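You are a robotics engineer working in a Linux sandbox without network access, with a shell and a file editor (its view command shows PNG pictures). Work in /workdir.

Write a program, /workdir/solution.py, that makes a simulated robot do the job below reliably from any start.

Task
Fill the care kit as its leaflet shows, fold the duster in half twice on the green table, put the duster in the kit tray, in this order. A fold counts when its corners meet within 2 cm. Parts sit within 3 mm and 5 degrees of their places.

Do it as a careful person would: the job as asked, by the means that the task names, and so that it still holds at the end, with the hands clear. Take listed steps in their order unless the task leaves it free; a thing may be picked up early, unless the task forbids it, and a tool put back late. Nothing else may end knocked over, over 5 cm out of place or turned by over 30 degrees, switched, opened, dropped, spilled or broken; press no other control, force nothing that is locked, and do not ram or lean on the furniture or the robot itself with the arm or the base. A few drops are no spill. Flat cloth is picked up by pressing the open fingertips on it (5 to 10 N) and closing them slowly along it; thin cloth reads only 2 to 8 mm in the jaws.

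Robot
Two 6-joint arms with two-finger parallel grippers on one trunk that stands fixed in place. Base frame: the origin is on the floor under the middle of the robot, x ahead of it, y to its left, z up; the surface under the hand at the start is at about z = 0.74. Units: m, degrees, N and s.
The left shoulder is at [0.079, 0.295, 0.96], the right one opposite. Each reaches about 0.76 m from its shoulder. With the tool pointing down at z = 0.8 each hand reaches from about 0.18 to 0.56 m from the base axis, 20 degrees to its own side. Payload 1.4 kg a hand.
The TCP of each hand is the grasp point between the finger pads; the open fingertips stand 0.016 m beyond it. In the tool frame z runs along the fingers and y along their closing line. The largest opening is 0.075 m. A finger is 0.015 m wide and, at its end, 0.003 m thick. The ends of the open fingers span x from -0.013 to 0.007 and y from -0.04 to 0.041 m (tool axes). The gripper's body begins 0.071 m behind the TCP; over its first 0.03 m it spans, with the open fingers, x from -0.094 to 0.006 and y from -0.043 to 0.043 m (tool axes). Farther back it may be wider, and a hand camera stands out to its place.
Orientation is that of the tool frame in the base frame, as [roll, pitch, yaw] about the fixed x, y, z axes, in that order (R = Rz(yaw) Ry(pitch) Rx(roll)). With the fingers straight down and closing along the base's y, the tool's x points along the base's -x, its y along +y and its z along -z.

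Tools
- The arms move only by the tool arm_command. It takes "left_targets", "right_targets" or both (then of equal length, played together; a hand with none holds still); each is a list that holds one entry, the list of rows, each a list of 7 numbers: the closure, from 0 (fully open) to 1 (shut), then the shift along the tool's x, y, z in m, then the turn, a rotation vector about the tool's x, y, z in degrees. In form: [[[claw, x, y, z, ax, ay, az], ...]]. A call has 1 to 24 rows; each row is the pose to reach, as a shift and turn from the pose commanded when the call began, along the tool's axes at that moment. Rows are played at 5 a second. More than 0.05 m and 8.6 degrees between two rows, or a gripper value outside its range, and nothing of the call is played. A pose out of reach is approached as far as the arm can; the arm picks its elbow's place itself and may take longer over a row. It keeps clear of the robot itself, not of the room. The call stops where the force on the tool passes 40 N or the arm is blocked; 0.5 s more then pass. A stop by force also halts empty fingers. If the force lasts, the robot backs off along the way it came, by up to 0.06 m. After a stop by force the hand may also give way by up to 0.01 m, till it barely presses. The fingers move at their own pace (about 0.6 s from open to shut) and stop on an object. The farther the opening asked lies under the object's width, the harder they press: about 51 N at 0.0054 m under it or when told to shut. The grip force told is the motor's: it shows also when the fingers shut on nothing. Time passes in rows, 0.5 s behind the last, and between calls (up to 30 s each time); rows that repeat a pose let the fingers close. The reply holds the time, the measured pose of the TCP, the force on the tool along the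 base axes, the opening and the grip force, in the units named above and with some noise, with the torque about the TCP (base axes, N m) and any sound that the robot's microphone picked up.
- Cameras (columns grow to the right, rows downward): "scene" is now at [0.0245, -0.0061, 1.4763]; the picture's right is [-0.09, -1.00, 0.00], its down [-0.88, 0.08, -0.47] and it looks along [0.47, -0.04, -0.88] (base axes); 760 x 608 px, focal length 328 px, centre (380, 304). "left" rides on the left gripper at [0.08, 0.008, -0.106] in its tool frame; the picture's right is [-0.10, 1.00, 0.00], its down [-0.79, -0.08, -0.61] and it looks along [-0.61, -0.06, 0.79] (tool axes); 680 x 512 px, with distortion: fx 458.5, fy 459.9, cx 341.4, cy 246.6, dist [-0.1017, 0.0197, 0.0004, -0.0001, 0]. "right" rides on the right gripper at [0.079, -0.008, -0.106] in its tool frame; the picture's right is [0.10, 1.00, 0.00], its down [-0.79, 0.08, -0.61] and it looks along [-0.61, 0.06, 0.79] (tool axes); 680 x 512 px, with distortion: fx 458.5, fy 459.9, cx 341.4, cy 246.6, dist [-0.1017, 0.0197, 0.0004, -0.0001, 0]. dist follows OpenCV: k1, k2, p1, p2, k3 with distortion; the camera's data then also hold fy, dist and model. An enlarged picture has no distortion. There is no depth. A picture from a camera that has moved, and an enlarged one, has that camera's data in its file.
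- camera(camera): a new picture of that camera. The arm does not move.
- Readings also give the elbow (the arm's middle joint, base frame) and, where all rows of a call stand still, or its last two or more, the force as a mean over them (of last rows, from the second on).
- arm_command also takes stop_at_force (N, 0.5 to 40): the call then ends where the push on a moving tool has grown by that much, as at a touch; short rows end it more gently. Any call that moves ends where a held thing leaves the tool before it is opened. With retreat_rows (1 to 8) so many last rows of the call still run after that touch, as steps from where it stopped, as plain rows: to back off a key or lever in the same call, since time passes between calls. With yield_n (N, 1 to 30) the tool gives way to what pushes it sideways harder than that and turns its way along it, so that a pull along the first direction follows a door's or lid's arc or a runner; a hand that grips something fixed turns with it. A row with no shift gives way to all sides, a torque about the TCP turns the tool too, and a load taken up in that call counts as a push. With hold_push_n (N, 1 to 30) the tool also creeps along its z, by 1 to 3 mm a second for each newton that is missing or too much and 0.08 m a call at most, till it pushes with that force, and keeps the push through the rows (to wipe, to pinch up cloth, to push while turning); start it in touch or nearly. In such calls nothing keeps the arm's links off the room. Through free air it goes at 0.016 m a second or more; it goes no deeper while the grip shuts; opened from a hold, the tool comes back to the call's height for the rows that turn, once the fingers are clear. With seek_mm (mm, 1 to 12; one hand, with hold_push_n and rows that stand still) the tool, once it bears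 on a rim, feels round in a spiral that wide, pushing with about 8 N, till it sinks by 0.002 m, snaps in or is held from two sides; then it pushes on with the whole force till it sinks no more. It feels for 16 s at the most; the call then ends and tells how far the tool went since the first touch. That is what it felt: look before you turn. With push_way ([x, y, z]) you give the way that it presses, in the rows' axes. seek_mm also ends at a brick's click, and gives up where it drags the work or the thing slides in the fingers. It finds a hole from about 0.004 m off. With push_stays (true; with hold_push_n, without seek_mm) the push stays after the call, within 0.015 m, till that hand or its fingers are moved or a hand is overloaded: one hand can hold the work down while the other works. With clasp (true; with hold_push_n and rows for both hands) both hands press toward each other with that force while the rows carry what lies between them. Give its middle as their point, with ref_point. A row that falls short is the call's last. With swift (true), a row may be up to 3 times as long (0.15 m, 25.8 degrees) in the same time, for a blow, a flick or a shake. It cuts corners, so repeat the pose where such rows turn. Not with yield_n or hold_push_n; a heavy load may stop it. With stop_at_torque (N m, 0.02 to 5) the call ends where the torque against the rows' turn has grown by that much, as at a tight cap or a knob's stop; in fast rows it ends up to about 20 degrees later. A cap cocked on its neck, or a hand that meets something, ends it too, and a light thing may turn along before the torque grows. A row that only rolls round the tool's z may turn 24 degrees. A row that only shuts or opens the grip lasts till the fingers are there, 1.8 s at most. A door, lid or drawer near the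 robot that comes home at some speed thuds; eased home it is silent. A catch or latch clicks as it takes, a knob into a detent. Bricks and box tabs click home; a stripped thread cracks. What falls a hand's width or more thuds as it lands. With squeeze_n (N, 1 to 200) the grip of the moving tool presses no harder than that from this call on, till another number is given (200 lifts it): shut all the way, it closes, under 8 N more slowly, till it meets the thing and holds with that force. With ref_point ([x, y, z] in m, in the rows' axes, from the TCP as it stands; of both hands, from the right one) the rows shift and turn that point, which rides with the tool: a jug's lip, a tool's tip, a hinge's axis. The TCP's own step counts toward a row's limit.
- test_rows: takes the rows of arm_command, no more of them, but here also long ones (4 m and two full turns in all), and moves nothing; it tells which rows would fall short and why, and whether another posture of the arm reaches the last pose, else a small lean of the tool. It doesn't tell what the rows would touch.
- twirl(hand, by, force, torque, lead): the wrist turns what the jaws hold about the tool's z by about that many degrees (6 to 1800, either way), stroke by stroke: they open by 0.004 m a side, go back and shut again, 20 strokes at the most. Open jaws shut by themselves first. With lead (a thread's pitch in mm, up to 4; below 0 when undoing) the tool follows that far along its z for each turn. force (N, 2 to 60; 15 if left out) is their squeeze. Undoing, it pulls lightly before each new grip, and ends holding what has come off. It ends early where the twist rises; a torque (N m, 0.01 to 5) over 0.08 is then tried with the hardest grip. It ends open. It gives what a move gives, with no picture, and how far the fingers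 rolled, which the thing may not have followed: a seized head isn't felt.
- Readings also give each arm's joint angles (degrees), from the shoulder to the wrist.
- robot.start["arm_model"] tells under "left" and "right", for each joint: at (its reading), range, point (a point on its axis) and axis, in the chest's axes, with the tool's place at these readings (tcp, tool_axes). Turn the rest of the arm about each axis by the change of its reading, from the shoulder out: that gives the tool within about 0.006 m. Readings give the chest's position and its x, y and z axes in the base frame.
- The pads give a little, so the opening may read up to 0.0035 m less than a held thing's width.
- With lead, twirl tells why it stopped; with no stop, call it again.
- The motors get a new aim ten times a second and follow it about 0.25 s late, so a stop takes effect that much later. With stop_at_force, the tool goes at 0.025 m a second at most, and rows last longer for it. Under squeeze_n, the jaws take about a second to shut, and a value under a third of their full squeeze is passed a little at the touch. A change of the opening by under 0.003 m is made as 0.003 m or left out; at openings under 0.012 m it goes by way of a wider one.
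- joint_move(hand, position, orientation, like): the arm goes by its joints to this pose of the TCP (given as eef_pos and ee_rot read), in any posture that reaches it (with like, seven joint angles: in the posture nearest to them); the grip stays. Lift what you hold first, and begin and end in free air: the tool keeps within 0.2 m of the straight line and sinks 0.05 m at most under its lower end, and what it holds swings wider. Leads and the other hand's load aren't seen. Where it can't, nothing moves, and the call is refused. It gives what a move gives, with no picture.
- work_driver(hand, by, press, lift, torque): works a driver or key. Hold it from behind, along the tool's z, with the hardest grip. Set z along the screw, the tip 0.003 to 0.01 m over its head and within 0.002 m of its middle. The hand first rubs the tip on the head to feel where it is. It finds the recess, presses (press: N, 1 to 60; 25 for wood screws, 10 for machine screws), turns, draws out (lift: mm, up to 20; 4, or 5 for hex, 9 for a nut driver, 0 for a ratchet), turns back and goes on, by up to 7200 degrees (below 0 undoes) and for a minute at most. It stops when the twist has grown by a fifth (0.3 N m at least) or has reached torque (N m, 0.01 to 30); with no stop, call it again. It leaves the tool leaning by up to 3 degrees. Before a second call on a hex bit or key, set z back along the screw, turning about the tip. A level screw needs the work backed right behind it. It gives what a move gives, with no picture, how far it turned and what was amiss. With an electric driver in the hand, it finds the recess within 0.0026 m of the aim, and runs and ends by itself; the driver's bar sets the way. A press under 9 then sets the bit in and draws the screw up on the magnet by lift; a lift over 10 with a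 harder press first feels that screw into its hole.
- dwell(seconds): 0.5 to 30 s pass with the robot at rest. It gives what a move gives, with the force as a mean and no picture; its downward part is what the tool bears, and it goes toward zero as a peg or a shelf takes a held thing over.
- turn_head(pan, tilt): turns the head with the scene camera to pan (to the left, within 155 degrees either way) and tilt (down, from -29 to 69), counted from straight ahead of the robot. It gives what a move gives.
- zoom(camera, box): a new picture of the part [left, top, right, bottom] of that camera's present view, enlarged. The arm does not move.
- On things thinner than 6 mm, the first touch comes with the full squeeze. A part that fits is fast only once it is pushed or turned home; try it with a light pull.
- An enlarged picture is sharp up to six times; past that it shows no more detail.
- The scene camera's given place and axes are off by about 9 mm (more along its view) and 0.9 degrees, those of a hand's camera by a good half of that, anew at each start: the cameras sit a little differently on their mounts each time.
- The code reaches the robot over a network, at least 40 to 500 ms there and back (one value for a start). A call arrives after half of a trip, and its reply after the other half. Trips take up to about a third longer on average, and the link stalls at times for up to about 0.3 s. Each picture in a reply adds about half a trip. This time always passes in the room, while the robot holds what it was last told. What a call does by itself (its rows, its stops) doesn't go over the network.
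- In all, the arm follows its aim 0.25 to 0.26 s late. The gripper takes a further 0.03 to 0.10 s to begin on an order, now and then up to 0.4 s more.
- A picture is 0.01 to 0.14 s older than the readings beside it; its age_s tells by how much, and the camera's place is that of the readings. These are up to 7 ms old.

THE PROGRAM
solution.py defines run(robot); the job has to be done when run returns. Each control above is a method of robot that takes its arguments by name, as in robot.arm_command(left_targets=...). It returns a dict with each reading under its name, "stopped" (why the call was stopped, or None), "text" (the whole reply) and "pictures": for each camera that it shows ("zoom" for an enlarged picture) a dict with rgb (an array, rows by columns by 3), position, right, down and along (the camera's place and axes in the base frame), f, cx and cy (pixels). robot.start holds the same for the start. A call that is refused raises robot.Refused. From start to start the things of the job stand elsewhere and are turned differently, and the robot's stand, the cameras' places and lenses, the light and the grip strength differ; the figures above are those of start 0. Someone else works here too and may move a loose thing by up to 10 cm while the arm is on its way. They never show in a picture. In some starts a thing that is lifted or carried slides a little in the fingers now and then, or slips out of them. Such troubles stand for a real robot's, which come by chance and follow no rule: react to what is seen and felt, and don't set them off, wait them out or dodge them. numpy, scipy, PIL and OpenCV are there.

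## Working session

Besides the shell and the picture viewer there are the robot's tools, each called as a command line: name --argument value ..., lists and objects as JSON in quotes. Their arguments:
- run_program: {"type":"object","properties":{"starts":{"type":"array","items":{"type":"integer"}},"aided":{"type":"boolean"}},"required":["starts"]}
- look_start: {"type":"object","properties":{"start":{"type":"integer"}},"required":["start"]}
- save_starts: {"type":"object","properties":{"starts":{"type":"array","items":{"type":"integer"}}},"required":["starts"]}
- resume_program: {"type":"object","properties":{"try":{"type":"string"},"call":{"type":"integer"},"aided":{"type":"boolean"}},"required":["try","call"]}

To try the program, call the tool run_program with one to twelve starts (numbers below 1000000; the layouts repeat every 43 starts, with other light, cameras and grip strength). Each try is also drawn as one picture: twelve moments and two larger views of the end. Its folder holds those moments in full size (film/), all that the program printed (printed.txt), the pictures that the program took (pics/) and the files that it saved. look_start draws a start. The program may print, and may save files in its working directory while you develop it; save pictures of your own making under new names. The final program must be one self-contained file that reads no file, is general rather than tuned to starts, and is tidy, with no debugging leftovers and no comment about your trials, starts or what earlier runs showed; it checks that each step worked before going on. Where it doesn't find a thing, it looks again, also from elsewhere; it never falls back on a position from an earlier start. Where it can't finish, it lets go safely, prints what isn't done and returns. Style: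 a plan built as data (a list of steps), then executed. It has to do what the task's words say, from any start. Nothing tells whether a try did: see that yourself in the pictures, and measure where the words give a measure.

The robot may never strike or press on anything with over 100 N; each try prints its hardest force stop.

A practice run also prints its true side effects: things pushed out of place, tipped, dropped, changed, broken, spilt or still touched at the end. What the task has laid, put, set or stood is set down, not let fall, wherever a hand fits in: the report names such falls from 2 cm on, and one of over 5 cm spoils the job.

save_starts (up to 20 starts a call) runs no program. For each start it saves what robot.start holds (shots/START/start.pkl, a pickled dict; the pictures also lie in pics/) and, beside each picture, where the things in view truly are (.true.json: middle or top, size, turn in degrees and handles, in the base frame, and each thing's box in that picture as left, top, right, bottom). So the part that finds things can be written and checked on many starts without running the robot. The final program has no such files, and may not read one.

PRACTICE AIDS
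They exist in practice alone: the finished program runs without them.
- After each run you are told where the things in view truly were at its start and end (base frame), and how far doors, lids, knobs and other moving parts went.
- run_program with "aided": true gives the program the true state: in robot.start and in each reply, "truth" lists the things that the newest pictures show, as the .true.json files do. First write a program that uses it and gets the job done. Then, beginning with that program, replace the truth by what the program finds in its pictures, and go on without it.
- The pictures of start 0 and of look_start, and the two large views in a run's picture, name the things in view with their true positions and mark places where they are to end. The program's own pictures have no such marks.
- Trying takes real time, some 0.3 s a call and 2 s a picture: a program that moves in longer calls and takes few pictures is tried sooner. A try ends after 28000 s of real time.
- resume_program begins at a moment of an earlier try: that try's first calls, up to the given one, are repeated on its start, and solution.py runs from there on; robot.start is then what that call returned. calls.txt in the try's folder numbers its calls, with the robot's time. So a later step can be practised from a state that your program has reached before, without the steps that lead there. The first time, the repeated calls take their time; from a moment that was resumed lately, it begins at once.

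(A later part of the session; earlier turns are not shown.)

```bash
cd /workdir && ls runs | tail -20 && for s in 0 7 29 27 14 3; do echo "== $s"; cat runs/014_start$s/log.txt | cut -c1-260; done
```

```text
011_start37
011_start7
012_start0
012_start20
012_start26
012_start40
012_start7
012_start8
013_start0
013_start20
013_start26
013_start40
013_start7
013_start8
014_start0
014_start14
014_start27
014_start29
014_start3
014_start7
== 0
start [[247, 201, 1], [262, -123, 1], [585, -115, 1], [570, 208, 1]] top 0.743 open 1.0
(np.float64(45.58407013755205), 38, 0.025, 'left', np.float64(-0.05859883104079926))
 pinch 0.04 pressed [[1.6, -0.3, 3.0], [-2.9, 0.7, 67.0]] shut [[13.9, -4.5, 1.8], [-3.0, 1.0, 66.6]] width [0.0018, 0.0] [0.0018, 0.0]
 up [0.0018, 0.0] None
f1 up [[267, 202, 1], [282, -121, 1], [603, -90, 1], [591, 189, 1]] top 0.757 open 0.98
fold1 [[267, 203, 1], [279, -121, 1], [600, -104, 1], [591, 183, 1]] top 0.759 open 0.99
GAPS [-11.5, 323.9, 0.0] [-8.9, 287.9, 0.0]
strip -0.14686639061845946 0.14474812055302763 [0.514 0.038 0.74 ]
reach [np.True_, np.True_, np.True_, np.True_, np.True_, np.True_, np.True_, np.True_, np.True_, np.True_]
 pinch 0.04 pressed [[1.6, -0.7, 1.6], [-0.2, 0.6, -0.9]] shut [[2.6, -4.3, 1.2], [4.8, 5.1, -0.7]] width [0.0018, 0.0018] [0.0018, 0.0018]
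pinched [[290, 202, 1], [300, -122, 1], [578, -115, 1], [566, 194, 2]] top 0.76 open 0.92
 up [0.0018, 0.0018] None
f2 up [[286, 203, 1], [294, -121, 1], [263, -127, 111], [271, 189, 115]] top 0.928 open 0.31
fold2 [[286, 203, 1], [295, -119, 1], [391, -123, 1], [384, 193, 1]] top 0.766 open 0.53
SPREAD 342.6
 pinch 0.04 pressed [[-1.2, -0.6, -2.7]] shut [[-1.3, -0.5, -2.8]] width [0.002] [0.002]
up [[305, -76, 1], [304, -238, 47], [359, -295, 190], [398, -145, 1]] top 0.994 open 0.21
0.002
tray [[321, -146, 40], [357, -311, 12], [402, -404, 18], [423, -164, 10]] top 0.789 open 0.38
SPREAD 270.8
real 293
== 7
start [[271, 139, 1], [283, -185, 1], [606, -177, 1], [594, 144, 1]] top 0.743 open 1.0
(np.float64(50.36223008496537), 42, 0.025, 'left', np.float64(-0.04562949858391058))
 pinch 0.035 pressed [[0.9, -1.0, 3.8], [-3.2, 2.4, 76.2]] shut [[15.4, -6.0, 1.6], [-3.6, 2.2, 75.0]] width [0.0017, 0.0] [0.0017, 0.0]
 up [0.0017, 0.0] None
f1 up [[308, 140, 1], [321, -183, 1], [624, -151, 1], [630, 116, 1]] top 0.763 open 0.92
fold1 [[308, 140, 1], [320, -183, 1], [624, -152, 1], [629, 107, 1]] top 0.763 open 0.92
GAPS [-12.4, 322.8, 0.0] [5.6, 259.1, 0.0]
strip -0.15251123843311193 0.14611531134102138 [ 0.496 -0.02   0.74 ]
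reach [np.True_, np.True_, np.True_, np.True_, np.True_, np.True_, np.True_, np.True_, np.False_, np.True_]
 pinch 0.035 pressed [[0.5, -1.1, 0.3], [-1.7, 0.4, -1.6]] shut [[4.3, -4.4, 0.5], [2.5, 3.5, -1.6]] width [0.0017, 0.0017] [0.0017, 0.0017]
pinched [[339, 146, 1], [341, -178, 1], [624, -154, 1], [616, 128, 1]] top 0.764 open 0.83
 up [0.0017, 0.0019] None
f2 up [[269, 139, 43], [305, -173, 1], [285, -209, 62], [267, 101, 57]] top 0.925 open 0.16
fold2 [[297, 151, 1], [284, -173, 1], [363, -199, 1], [347, 111, 1]] top 0.764 open 0.56
SPREAD 356.1
 pinch 0.04 pressed [[-0.1, -0.2, -2.4]] shut [[-0.1, -2.1, -1.2]] width [0.023] [0.0]
up [[296, 148, 1], [286, -174, 1], [361, -195, 1], [347, 111, 1]] top 0.764 open 0.56
0.0
tray [[296, 148, 1], [286, -174, 1], [361, -195, 1], [347, 111, 1]] top 0.764 open 0.56
SPREAD 349.2
real 290
== 29
start [[364, 180, 1], [385, -143, 1], [708, -127, 1], [686, 195, 1]] top 0.743 open 1.0
Traceback (most recent call last):
  File "solution.py", line 765, in run
    try: experiment(Proxy(robot))
         ~~~~~~~~~~^^^^^^^^^^^^^^
  File "solution.py", line 810, in experiment
    print(best[:5]); poses,top,end=best[5:]
          ~~~~^^^^
TypeError: 'NoneType' object is not subscriptable

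real 76
== 27
start [[289, 80, 1], [311, -242, 1], [634, -226, 1], [611, 96, 1]] top 0.743 open 1.0
(np.float64(60.347525246045734), 48, 0.04, 'left', np.float64(-0.054207912565904376))
 pinch 0.03 pressed [[-0.4, -0.0, 3.1], [-5.1, -7.7, 92.9]] shut [[18.2, -6.9, -0.5], [-5.4, -6.1, 91.6]] width [0.0, 0.0] [0.0, 0.0]
 up [0.0, 0.0] stopped in row 2 (right hand): the force on the tool passed its limit at 43 N (the readings are from after the stop) (hand on the robot's body); the commanded pose is now the measured one
f1 up [[321, 84, 1], [318, -238, 1], [640, -244, 1], [642, 73, 1]] top 0.744 open 1.0
fold1 [[320, 85, 1], [318, -238, 1], [641, -244, 1], [641, 74, 1]] top 0.743 open 1.0
GAPS [1.8, 323.1, 0.0] [-0.1, 318.1, 0.0]
strip -0.16464275140427734 0.15321388320863177 [ 0.48 -0.08  0.74]
reach [np.True_, np.True_, np.True_, np.True_, np.True_, np.True_, np.True_, np.True_, np.False_, np.True_]
 pinch 0.045 pressed [[0.4, -1.8, -0.1], [-0.2, 1.6, 0.7]] shut [[2.5, -5.3, -0.1], [0.8, 3.7, 0.8]] width [0.0022, 0.0022] [0.0022, 0.0022]
pinched [[345, 87, 1], [338, -237, 1], [620, -248, 1], [624, 76, 1]] top 0.758 open 0.91
 up [0.0022, 0.0022] None
f2 up [[308, 88, 25], [306, -236, 24], [308, -241, 25], [317, 81, 28]] top 0.924 open 0.07
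fold2 [[363, 88, 1], [355, -235, 1], [360, -239, 1], [372, 81, 1]] top 0.755 open 0.53
SPREAD 327.2
 pinch 0.04 pressed [[1.4, 0.8, -0.9]] shut [[2.6, -0.9, -0.5]] width [0.0] [0.0]
up [[359, 96, 5], [348, -216, 1], [357, -223, 1], [371, 85, 1]] top 0.756 open 0.52
0.0
tray [[359, 96, 5], [348, -216, 1], [357, -223, 1], [371, 85, 1]] top 0.756 open 0.52
SPREAD 319.2
real 263
== 14
start [[337, 255, 1], [362, -67, 1], [684, -49, 1], [659, 273, 1]] top 0.743 open 1.0
(np.float64(60.664889633042826), 50, 0.025, 'left', np.float64(-0.007251839449286229))
 pinch 0.035 pressed [[7.7, -2.8, 0.8], [6.5, 3.9, 2.5]] shut [[17.6, -3.6, -1.1], [14.6, 9.2, 1.0]] width [0.0, 0.0016] [0.0, 0.0016]
 up [0.0, 0.0016] None
f1 up [[287, 209, 18], [307, 57, 1], [606, -51, 1], [604, 265, 1]] top 0.849 open 0.79
fold1 [[282, 74, -24], [317, 42, 1], [607, -51, 1], [545, 242, 1]] top 0.769 open 0.66
GAPS [-35.0, 32.0, -25.0] [-62.0, 293.0, 0.0]
strip -0.020252240709603103 0.10134608797659524 [0.448 0.058 0.74 ]
reach [np.True_, np.True_, np.True_, np.True_, np.True_, np.True_, np.True_, np.False_, np.True_, np.False_]
 pinch 0.035 pressed [[4.5, -5.4, 1.2], [6.3, -11.6, 20.8]] shut [[8.2, -19.5, 1.2], [12.5, -20.6, 29.9]] width [0.0, 0.0] [0.0, 0.0]
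pinched [[287, 100, -9], [317, 47, 1], [609, -50, 1], [521, 229, 1]] top 0.768 open 0.6
 up [0.0, 0.0] None
f2 up [[284, 97, -10], [317, 48, 1], [609, -50, 1], [523, 231, 1]] top 0.768 open 0.61
fold2 [[284, 97, -10], [317, 48, 1], [609, -50, 1], [523, 231, 1]] top 0.768 open 0.61
SPREAD 356.9
 pinch 0.04 pressed [[5.4, 6.0, -1.8]] shut [[11.7, 12.8, -2.9]] width [0.0018] [0.0018]
up [[379, 30, 1], [393, -114, 14], [456, -251, 226], [571, -186, 6]] top 0.994 open 0.38
0.0018
tray [[382, 4, 1], [394, -147, 6], [589, -356, 18], [579, -190, 5]] top 0.781 open 0.48
SPREAD 415.6
real 296
== 3
start [[308, 162, 1], [344, -160, 1], [666, -130, 4], [630, 191, 1]] top 0.744 open 1.0
(np.float64(53.03572598951914), 44, 0.025, 'left', np.float64(-0.03440456684134764))
 pinch 0.04 pressed [[7.0, -1.4, 2.1], [5.3, 2.3, 0.9]] shut [[17.6, -3.5, 0.6], [13.1, 5.9, 0.1]] width [0.0, 0.0017] [0.0, 0.0017]
 up [0.0, 0.0017] None
f1 up [[254, 114, 26], [273, 118, 22], [401, -62, 1], [542, 182, 1]] top 0.92 open 0.49
fold1 [[235, 31, -32], [262, 62, 0], [404, -66, 1], [495, 188, 1]] top 0.783 open 0.49
GAPS [-26.8, -31.2, -32.0] [91.2, 253.6, 0.0]
strip -0.09535378766714844 0.0853319555892118 [0.398 0.054 0.74 ]
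reach [np.True_, np.True_, np.True_, np.True_, np.True_, np.False_, np.False_, np.False_, np.False_, np.False_]
 pinch 0.03 pressed [[4.7, 0.5, 0.5], [-159.5, -354.0, 153.6]] shut [[10.4, -5.2, 0.6], [-159.0, -353.9, 145.6]] width [0.0232, 0.0238] [0.007, 0.0]
pinched [[233, 78, -19], [268, 81, 0], [403, -66, 1], [467, 174, 1]] top 0.781 open 0.44
 up [0.0015, 0.0] None
f2 up [[236, 78, -26], [265, 79, 0], [403, -65, 1], [465, 179, 1]] top 0.781 open 0.44
fold2 [[236, 76, -29], [264, 78, 0], [403, -65, 1], [472, 181, 1]] top 0.781 open 0.46
SPREAD 260.1
 pinch 0.04 pressed [[0.2, -0.4, -1.3]] shut [[0.7, 0.7, -1.4]] width [0.0019] [0.0019]
up [[339, -10, 1], [445, -111, 2], [392, -329, 57], [578, -128, 1]] top 0.84 open 0.51
tray [[364, -36, 1], [457, -133, 3], [430, -404, 12], [582, -147, 1]] top 0.783 open 0.52
SPREAD 374.7
real 360
```

```bash
cd /workdir && cat dev/x3.py && cat dev/devx.py
```

```text
def pinch(c,poses,w,force=7,n=10):
    c.grip(list(poses),w)
    for arm,p in poses.items(): c.travel(arm,p.shifted(UP*.03),height=.85)
    low={a:p.shifted(UP*.008) for a,p in poses.items()}
    c.move({a:[p] for a,p in low.items()},step=.01); c.settle(low)
    way=np.mean([a.reading.axes.T@-UP for a in poses],0).tolist()
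    c.grip(list(poses),w,6,hold_push_n=force,push_way=way); A=[mm(a.pose.outward(FINGERTIP)-p.outward(FINGERTIP)) for a,p in poses.items()]
    c.grip(list(poses),0,n,hold_push_n=force,push_way=way); W=[a.width for a in poses]
    c.grip(list(poses),0,3); B=[mm(a.pose.outward(FINGERTIP)-p.outward(FINGERTIP)) for a,p in poses.items()]
    print(' pinch',w,'pressed',A,'shut',B,'width',W,[a.width for a in poses])
def shifts(top,end): return [UP*.03,flat(top)*.4+UP*top[2]*.75,top,end]
def lay(c,poses,top,end,tag,w=.014,at=None):
    way=unit(flat(end-top))
    c.move({a:[p.shifted(v) for v in shifts(top,end)[:3]] for a,p in poses.items()},step=.02); print(' up',[a.width for a in poses],c.stopped); cloth(c,tag+' up',at)
    c.move({a:[p.shifted(end)] for a,p in poses.items()},step=.015)
    c.grip(list(poses),w,3)
    c.move({a:[a.drawn_in(p.shifted(v)) for v in (end+way*.02+UP*.006,end+way*.02+UP*.04)] for a,p in poses.items()},step=.01)
    for a in reversed(list(poses)): c.park(a)
def crease(K,i,j,k,l):
    """K[i]->K[j], K[k]->K[l]"""
    m1,m2=(K[i]+K[j])/2,(K[k]+K[l])/2; u=unit(flat(m2-m1)); n=unit(flat(K[j]-K[i]+K[l]-K[k])); v=np.cross(n,UP); v*=np.sign(v@u)
    u=unit(u*norm(m2-m1)**2+v*norm(K[j]-K[i])**2); M=at_height((m1+m2)/2,TABLE_Z); return M,u
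def ends(rim,M,u):
    d=rim[0]-M; near=abs(d@np.cross(UP,u))<.022; t=d@u
    return t[near&(t<0)].max(),t[near&(t>0)].min()
def experiment(robot):
    s=layout(robot); c=setup(robot)
    w1,w2,f2,carry={0:(.04,.04,7,'closed'),7:(.035,.035,10,'mid'),29:(.04,.04,10,'closed'),27:(.03,.045,7,'open'),14:(.035,.035,7,'closed'),3:(.04,.03,10,'low')}[s]
    K=duster_corners(c.rim); cloth(c,'start'); near=c.table[0]-.308; wall=c.table[1]-.148
    M,u=crease(K,0,1,3,2); t0,t1=ends(c.rim,M,u); n=np.cross(UP,u); best=None
    for lean in range(6,52,2):
        for inset in (.025,.04,.055):
            for far,other in((c.left,c.right),(c.right,c.left)):
                for y0 in sorted(np.arange(wall+.04,.1,.02),key=lambda y:abs(y+.06)):
                    poses={far:placing(FINGERTIP,M+u*(t1-inset),attitude(bearing(u),lean)),other:placing(FINGERTIP,M+u*(t0+.025),attitude(bearing(u),lean))}
                    dx=np.array([near+.015-K[:2,0].min(),0,0])
                    top,end=dx+n*(y0+.19-M[1])+UP*.175,dx+n*(y0-M[1])+UP*.006
                    if all(a.reaches(p.shifted(v)) for a,p in poses.items() for v in [0*UP]+shifts(top,end)):
                        cost=lean+inset*300+abs(y0+.06)*60
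                        if best is None or cost<best[0]: best=(cost,lean,inset,far.name,y0,poses,top,end)
                        break
        if best and lean>best[1]+8: break
    print(best[:5]); poses,top,end=best[5:]
    pinch(c,poses,w1); lay(c,poses,top,end,'f1')
    C=cloth(c,'fold1'); print('GAPS',mm(C[0]-C[1]),mm(C[3]-C[2]))
    c.survey_duster(); K=duster_corners(c.rim); M,u=crease(K,1,2,0,3); t0,t1=ends(c.rim,M,u); n=np.cross(u,UP); print('strip',t0,t1,M)
    lean=28
    poses={c.left:placing(FINGERTIP,M+u*(t1-.018),attitude(bearing(-u),lean)),c.right:placing(FINGERTIP,M+u*(t0+.018),attitude(bearing(u),lean))}
    x0=near+.05-M[0]; top,end=n*(x0-.02)+UP*.175,n*(x0+.17)+UP*.008
    print('reach',[a.reaches(p.shifted(v)) for a,p in poses.items() for v in [0*UP]+shifts(top,end)])
    pinch(c,poses,w2,f2); cloth(c,'pinched'); lay(c,poses,top,end,'f2',.018)
    C=cloth(c,'fold2'); print('SPREAD',mm(max(norm(p-q) for p in C for q in C)))
    c.survey_duster(); K=duster_corners(c.rim); M=at_height(K.mean(0),TABLE_Z); a=c.right
    goal=to_map(c,[c.true_table[0]-.146,c.true_table[1]-.266,.74])
    if carry in('closed','open'):
        tip=K[2] if carry=='closed' else K[0]; d=unit(flat(tip-M)); P=at_height(tip,TABLE_Z)-d*.038; hd=45+bearing(K[3]-K[0]); L=.19
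    else:
        tip=(K[2]+K[1])/2; d=unit(flat(tip-M)); P=at_height(tip,TABLE_Z)-d*.028; hd=bearing(d)+90; L=.135
    poses={a:next(p for p in(placing(FINGERTIP,P,attitude(hd,l)) for l in range(6,50,2)) if a.reaches(p.shifted(UP*.03)))}
    pinch(c,poses,.04,10); end=flat(goal-M)+d*.018+UP*.014
    if carry=='low':
        c.move({a:[poses[a].shifted(v) for v in(d*.02+UP*.08,flat(end)-d*.06+UP*.08)]},step=.015); cloth(c,'up',goal); c.move({a:[poses[a].shifted(end)]},step=.015)
    else:
        top=flat(end)-d*(L+.0)+UP*(L+.03)
        c.move({a:[a.drawn_in(poses[a].shifted(v)) for v in(UP*.03,-d*.06+UP*(L+.04),top+UP*.02)]},step=.02); cloth(c,'up',goal); print(a.width)
        c.move({a:[a.drawn_in(poses[a].shifted(v)) for v in(top,end)]},step=.015)
    c.grip([a],.03,3); c.move({a:[a.pose.shifted(UP*.05)]},step=.01); c.park(a)
    C=cloth(c,'tray',goal,.2); print('SPREAD',mm(max(norm(p-q) for p in C for q in C)))

import pickle, time
np.set_printoptions(precision=3,suppress=True,linewidth=170)
LAY={0: [0.423, 0.032, 0.535, -0.02], 1: [0.499, -0.004, 0.585, -0.07], 2: [0.413, 0.119, 0.535, 0.08], 3: [0.499, 0.02, 0.585, -0.02], 4: [0.439, 0.134, 0.535, 0.08], 5: [0.474, 0.029, 0.585, -0.02], 6: [0.479, 0.073, 0.585, 0.03], 7: [0.445, -0.034, 0.535, -0.07], 8: [0.434, 0.024, 0.535, -0.02], 9: [0.51, 0.149, 0.585, 0.08], 10: [0.489, 0.084, 0.585, 0.03], 11: [0.488, -0.079, 0.585, -0.12], 12: [0.475, -0.006, 0.585, -0.07], 13: [0.467, 0.133, 0.585, 0.08], 14: [0.537, 0.109, 0.635, 0.03], 15: [0.488, 0.064, 0.585, 0.03], 16: [0.4, 0.08, 0.485, 0.03], 17: [0.524, 0.063, 0.635, 0.03], 18: [0.504, 0.03, 0.585, -0.02], 19: [0.426, -0.011, 0.535, -0.07], 20: [0.42, 0.011, 0.535, -0.02], 21: [0.408, 0.133, 0.535, 0.08], 22: [0.378, 0.077, 0.485, 0.03], 23: [0.506, -0.032, 0.585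, -0.07], 24: [0.457, 0.019, 0.585, -0.02], 25: [0.465, 0.018, 0.585, -0.02], 26: [0.427, -0.013, 0.535, -0.07], 27: [0.459, -0.087, 0.585, -0.12], 28: [0.435, 0.049, 0.535, -0.02], 29: [0.549, 0.019, 0.635, -0.02], 30: [0.452, 0.068, 0.535, 0.03], 31: [0.47, -0.03, 0.585, -0.07], 32: [0.539, 0.084, 0.635, 0.03], 33: [0.536, -0.031, 0.635, -0.07], 34: [0.5, 0.069, 0.585, 0.03], 35: [0.533, 0.014, 0.635, -0.02], 36: [0.497, 0.062, 0.585, 0.03], 37: [0.484, 0.116, 0.585, 0.03], 38: [0.487, 0.066, 0.585, 0.03], 39: [0.503, 0.123, 0.585, 0.08], 40: [0.422, -0.031, 0.535, -0.07], 41: [0.469, 0.074, 0.585, 0.03], 42: [0.528, 0.115, 0.635, 0.08]}
def layout(robot):
    T=robot.start['truth']; k=[t for t in T if t['name']=='duster'][0]['centre'][:2]+[t for t in T if t['name']=='green table'][0]['top'][:2]
    return min(LAY,key=lambda s:norm(np.subtract(LAY[s],k)))
def to_map(c,P):
    t=c.true_table; return (np.array(P,float)-[t[0],t[1],0])@about_z(np.degrees(c.table[2])).T+[c.table[0],c.table[1],0]
def setup(robot,arms=(0,1)):
    c=Cell(robot); c.true_table=[t for t in robot.start['truth'] if t['name']=='green table'][0]['top']
    c.survey_table(); c.survey_duster()
    for i in arms: c.calibrate(c.arms[i])
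    return c
def shot(c,at,w=0.25):
    half=np.array([1,.8])*w*1000*c.head.pixels_per_mm(at); m=c.head.project(at)
    return c.robot.zoom(camera='scene',box=[int(v) for v in np.r_[m-half,m+half]])['truth']
def cloth(c,tag,at=None,w=.25):
    T=shot(c,c.rim[0].mean(0) if at is None else at,w); t=[t for t in T if t['name']=='duster'][0]; C=to_map(c,t['own_corners'])
    print(tag,(C*1e3-[0,0,740]).round().astype(int).tolist(),'top',t['top_z'],'open',t['lies_open']); return C
def mm(v): return (np.asarray(v)*1e3).round(1).tolist()
import builtins, traceback
_log=open('log.txt','w')
def print(*a): builtins.print(*a,file=_log,flush=True)
class Proxy:
    def __init__(s,r): s.r=r; s.start=r.start; s.Refused=r.Refused; s.f=open('replies.txt','w'); s.n=0
    def __getattr__(s,name):
        def call(**k):
            r=getattr(s.r,name)(**k); s.n+=1
            s.f.write(f"#{s.n} {name} { {a:(len(b[0]) if 'targets' in a else b) for a,b in k.items()} }\n")
            if name not in('camera','zoom'): s.f.write(r['text']+'\n')
            s.f.flush(); return r
        return call
def run(robot):
    t0=time.time()
    try: experiment(Proxy(robot))
    except Exception: print(traceback.format_exc()[-600:])
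    print('real',round(time.time()-t0))
```

```bash
cd /workdir && ls runs/014_start0 runs/014_start0/pics runs/014_start0/film | head -80; cat src/e_arm.py
```

```text
runs/014_start0:
calls.txt
film
film.png
log.txt
pics
printed.txt
replies.txt
solution.py

runs/014_start0/film:
00_0s.png
01_10s.png
02_21s.png
03_39s.png
04_59s.png
05_80s.png
06_94s.png
07_106s.png
08_129s.png
09_158s.png
10_167s.png
11_199s.png

runs/014_start0/pics:
000_left.json
000_left.png
000_right.json
000_right.png
000_scene.json
000_scene.png
005_scene.json
005_scene.png
006_zoom.json
006_zoom.png
007_zoom.json
007_zoom.png
008_zoom.json
008_zoom.png
009_zoom.json
009_zoom.png
010_scene.json
010_scene.png
011_zoom.json
011_zoom.png
015_zoom.json
015_zoom.png
017_left.json
017_left.png
020_left.json
020_left.png
022_left.json
022_left.png
025_left.json
025_left.png
027_left.json
027_left.png
029_left.json
029_left.png
032_left.json
032_left.png
039_zoom.json
039_zoom.png
041_right.json
041_right.png
043_right.json
043_right.png
046_right.json
046_right.png
048_right.json
048_right.png
051_right.json
051_right.png
053_right.json
053_right.png
056_right.json
056_right.png
060_zoom.json
060_zoom.png
075_zoom.json

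# ---------------------------------------------------------------- the arms

WIDEST = 0.075
WRIST = np.array([-0.044, 0.0, -0.1663])
UPPER_ARM, FOREARM, WRIST_LINK, SHOULDER_OUT = 0.264, 0.2522, 0.074, 0.02
FINGERTIP = np.array([0.003, 0.0, 0.016])
TIP_CORNERS = np.array([[0.005, -0.0392, 0.016], [0.005, 0.0392, 0.016]])
# A finger's sections from its tip back: z, thickness, and x of its two edges.
FINGER = np.array([[0.016, 0.0035, -0.003, 0.006], [0.011, 0.0045, -0.008, 0.006],
                   [-0.010, 0.0085, -0.022, 0.006], [-0.054, 0.025, -0.052, 0.006], [-0.071, 0.027, -0.066, 0.006]])

# What the readings leave out, and how large each part of it may be.
JOINTS, SAG, BASE_SHIFT, BASE_TURN, LINKS, MOUNT = (slice(a, b) for a, b in
                                                    ((0, 6), (6, 9), (9, 12), (12, 15), (15, 18), (18, 24)))
BIAS_SPREAD = np.r_[0.012, 0.025, 0.025, 0.045, 0.035, 0.035, 0.035, 0.06, 0.1,
                    0.014, 0.01, 0.005, 0.007, 0.014, 0.007, [0.002] * 3, [0.004] * 3, [0.007] * 3]
PLAY = np.diag(np.r_[[0.0006] * 3, [0.002] * 3] ** 2)


def finger_points(opening, side):
    """Points all over one finger, in the tool frame."""
    z = np.r_[np.arange(0.016, -0.02, -0.004), np.arange(-0.02, -0.072, -0.0085)]
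    thick, back, front = (np.interp(-z, -FINGER[:, 0], column) for column in FINGER.T[1:])
    return np.vstack([np.c_[back + (front - back) * a, side * (opening / 2 + thick * b), z]
                      for a in np.linspace(0, 1, 6) for b in (0, 1)])


def box_points(low, high, pitch=0.012):
    return np.stack(np.meshgrid(*(np.linspace(a, b, 2 + int((b - a) / pitch)) for a, b in zip(low, high))), -1).reshape(-1, 3)


class Arm:
    """One arm. Its readings are some degrees off, so it learns their bias from what its camera sees."""

    def __init__(self, name, start):
        self.name, self.side = name, 1 if name == "left" else -1
        self.base = np.array([0.06, 0.3 * self.side, 0.96])
        self.bias, self.doubt = np.zeros(len(BIAS_SPREAD)), np.diag(BIAS_SPREAD ** 2)
        self.opening = WIDEST
        self.update(start)

    def update(self, reply):
        angles = reply[self.name + "_ee_rot"]
        self.reading = Pose(np.array(reply[self.name + "_eef_pos"], float),
                            Rotation.from_euler("xyz", angles, degrees=True).as_matrix())
        self.width = reply[self.name + "_gripper_width"]
        self.force = np.array(reply[self.name + "_ft_force"], float)

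    def skeleton(self, reading):
        """Shoulder, elbow, the two wrist joints, and the axis that the arm bends about."""
        wrist = reading.outward(WRIST)
        ahead = unit(flat(wrist - self.base))
        across = np.cross(UP, ahead)
        pitch = wrist - WRIST_LINK * unit(reading.axes[:, 2] - across * (reading.axes[:, 2] @ across))
        shoulder = self.base + SHOULDER_OUT * ahead
        span, line = norm(pitch - shoulder), unit(pitch - shoulder)
        along = (span ** 2 + UPPER_ARM ** 2 - FOREARM ** 2) / (2 * span)
        elbow = shoulder + line * along + np.cross(line, across) * np.sqrt(max(UPPER_ARM ** 2 - along ** 2, 0.0))
        return shoulder, elbow, pitch, wrist, across

    def true(self, reading, bias=None):
        """Where the tool is when it reads so."""
        bias = self.bias if bias is None else bias
        *chain, across = self.skeleton(reading)
        links = unit(np.diff(chain, axis=0))
        axes = UP, across, across, across, np.cross(across, links[2]), reading.axes[:, 2]
        weight = reading.outward([-0.03, 0.0, -0.11])
        turns = bias[JOINTS].copy()
        turns[1:4] += bias[SAG] * ((weight - chain[:3]) @ np.cross(across, UP))
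        pose = reading.shifted(bias[LINKS] @ links)
        for point, axis, turn in reversed(list(zip([self.base, *chain, chain[3]], axes, turns))):
            pose = pose.turned_about(point, turned(axis * turn))
        return pose.turned_about(self.base, turned(bias[BASE_TURN])).shifted(bias[BASE_SHIFT])

    def aim(self, pose):
        """What the tool has to read to be at a pose."""
        reading = pose
        for _ in range(3):
            got = self.true(reading)
            reading = Pose(reading.at + pose.at - got.at, pose.axes @ got.axes.T @ reading.axes)
        return reading

    @property
    def pose(self):
        return self.true(self.reading)

    def reaches(self, pose, spare=0.01):
        reading = self.aim(pose)
        shoulder, elbow, pitch, wrist, across = self.skeleton(reading)
        link, forearm = unit(wrist - pitch), unit(pitch - elbow)
        bend = np.degrees(np.arctan2(np.cross(forearm, link) @ across, forearm @ link))
        return (0.14 < norm(pitch - shoulder) < UPPER_ARM + FOREARM - spare and abs(bend) < 72
                and norm(flat(wrist - self.base)) > 0.1 and reading.axes[:, 1] @ across > -0.3)

    def drawn_in(self, pose):
        """The pose, moved toward the arm's base as far as its reach requires."""
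        inward = unit(flat(self.base - pose.at))
        nearer = (pose.shifted(inward * way) for way in np.arange(0, 0.2, 0.004))
        return next((p for p in nearer if self.reaches(p)), pose)

    def heading_to(self, point):
        return bearing(point - self.base)

    def camera(self, view, bias):
        """Where the camera was that took a picture at the present reading."""
        tool = self.true(self.reading, bias)
        axes = tool.axes @ turned(bias[MOUNT][3:]) @ self.reading.axes.T @ view.axes
        return Pose(tool.outward(self.reading.inward(view.eye) + bias[MOUNT][:3]), axes)

    def free_of_hand(self, view):
        """1 where the picture shows the room, 0 where it may show the hand itself."""
        free, pose = np.ones(view.size[::-1], np.float32), self.pose
        shapes = [finger_points(self.width, side) for side in (-1, 1)]
        for shape in shapes + [box_points((-0.09, -0.068, -0.085), (0.008, 0.068, -0.062))]:
            hull = cv2.convexHull(np.round(view.project(pose.outward(shape))).astype(np.int32))
            cv2.fillConvexPoly(free, hull, 0.0)
            cv2.polylines(free, [hull], True, 0.0, int(6 * view.pixels_per_mm(pose.at)))
        return free

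    def learn_tips(self, view, pixels):
        """Takes in where the corners of the open fingertips appear in a picture."""
        def residuals(bias):
            corners = self.true(self.reading, bias).outward(TIP_CORNERS)
            return (view.placed(*self.camera(view, bias)).project(corners) - pixels).ravel()

        for scale in (40.0, 8.0):
            bias = solve(residuals, self.bias, self.bias, self.doubt, scale, 8)[0]
        self.bias, self.doubt = solve(residuals, bias, self.bias, self.doubt, 1.5)

    def learn(self, view, fit):
        """Takes in a picture of known things and returns it in its true place, or None if they don't match.

        `fit` gets the picture where it should be and the covariance of that; it returns a nudge and its covariance.
        """
        expected = self.camera(view, self.bias)
        slope = slopes(lambda bias: expected.gap(self.camera(view, bias)), self.bias, np.eye(len(self.bias)) * 0.01) / 0.01
        prior = slope @ self.doubt @ slope.T + PLAY
        view = view.placed(*expected)
        found = fit(view, prior)
        if found is None or found[0] @ np.linalg.solve(prior, found[0]) > 60:
            return None
        gain = self.doubt @ slope.T @ np.linalg.inv(prior)
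        self.bias = self.bias + gain @ found[0]
        self.doubt = self.doubt - gain @ (prior - found[1]) @ gain.T
        return view.nudged(found[0])


# ---------------------------------------------------------------- moving and looking

ROWS_A_CALL = 24
TRAVEL_Z = 0.88


def row_count(start, end, step, degrees):
    gap = start.gap(end)
    return int(max(norm(gap[:3]) / step, np.degrees(norm(gap[3:])) / degrees)) + 1


class Trouble(Exception):
    """Something that the job needs has not worked."""


class Body:
    """The robot's controls, in true poses."""

    def __init__(self, robot):
        self.robot = robot
        self.left, self.right = self.arms = Arm("left", robot.start), Arm("right", robot.start)
        self.stopped = None

    def call(self, control, **arguments):
        reply = getattr(self.robot, control)(**arguments)
        for arm in self.arms:
            arm.update(reply)
        self.stopped = reply["stopped"]

    def picture(self, camera, box=None):
        if box is None:
            return self.robot.camera(camera=camera)["pictures"][camera]
        return self.robot.zoom(camera=camera, box=[int(v) for v in box])["pictures"]["zoom"]

    def play(self, rows, **options):
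        """Plays, for each arm, rows of (reading, opening). Returns whether they ran to their end."""
        while any(rows.values()):
            lead_in = max(row_count(arm.reading, steps[0][0], 0.045, 8) for arm, steps in rows.items())
            targets = {}
            for arm, steps in rows.items():
                steps[:1] = [(arm.reading.toward(steps[0][0], (i + 1) / lead_in), steps[0][1]) for i in range(lead_in)]
                gaps = [(arm.reading.gap(reading), opening) for reading, opening in steps[:ROWS_A_CALL]]
                targets[arm.name + "_targets"] = [[[float(1 - opening / WIDEST), *gap[:3].tolist(), *np.degrees(gap[3:]).tolist()]
                                                   for gap, opening in gaps]]
                arm.opening = gaps[-1][1]
                del steps[:ROWS_A_CALL]
            self.call("arm_command", **targets, **options)
            if self.stopped:
                return False
        return True

    def move(self, paths, step=0.03, **options):
        """Takes each arm through its poses in straight lines, the arms in step with each other."""
        rows = {arm: [(arm.reading, arm.opening)] for arm in paths}
        for poses in zip(*paths.values()):
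            legs = {arm: (rows[arm][-1][0], arm.aim(pose)) for arm, pose in zip(paths, poses)}
            count = max(row_count(a, b, step, 6.5) for a, b in legs.values())
            for arm, (a, b) in legs.items():
                rows[arm] += [(a.toward(b, (i + 1) / count), arm.opening) for i in range(count)]
        return self.play({arm: steps[1:] for arm, steps in rows.items()}, **options)

    def settle(self, poses, within=0.001, tries=3):
        """Corrects what the soft joints have left of a move."""
        for _ in range(tries):
            gaps = {arm: arm.pose.gap(pose) for arm, pose in poses.items()}
            off = {arm: [poses[arm]] for arm, gap in gaps.items() if norm(gap[:3]) + 0.06 * norm(gap[3:]) > within}
            if not off or not self.move(off, step=0.01):
                return

    def grip(self, arms, opening, rows=1, **options):
        steps = {arm: [(arm.reading, w) for w in np.linspace(arm.opening, opening, rows + 1)[1:]] for arm in arms}
        return self.play(steps, **options)

    def travel(self, arm, pose, height=TRAVEL_Z):
        """Goes up, over everything on the table, and down to a pose."""
        start, end = arm.pose.raised_to(height), pose.raised_to(height)
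        ring = min(0.25, *(norm(flat(p.at - arm.base)) for p in (start, end)))
        path = [start.toward(end, share) for share in np.linspace(0, 1, 5)]
        path = [p.shifted(unit(flat(p.at - arm.base)) * max(0.0, ring - norm(flat(p.at - arm.base)))) for p in path]
        if not self.move({arm: [arm.drawn_in(p) for p in path] + [pose]}, step=0.04):
            raise Trouble(f"the {arm.name} arm was stopped on its way: {self.stopped}")

    def park(self, arm):
        """Takes an arm aside, out of the head's view of the table."""
        pose = Pose(arm.base + (0.07, 0.26 * arm.side, 0.02), attitude(75 * arm.side, 0))
        if norm(arm.pose.at - pose.at) > 0.05:
            self.travel(arm, pose)


def leaning(arm, tool_point, at, turn=0.0, least=0, most=56):
    """The least leaning pose within reach that brings a point of the tool to a place, or None."""
    for lean in range(least, most + 1, 2):
        pose = placing(tool_point, at, attitude(arm.heading_to(at) + turn, lean))
        if arm.reaches(pose):
            return pose
    return None
```

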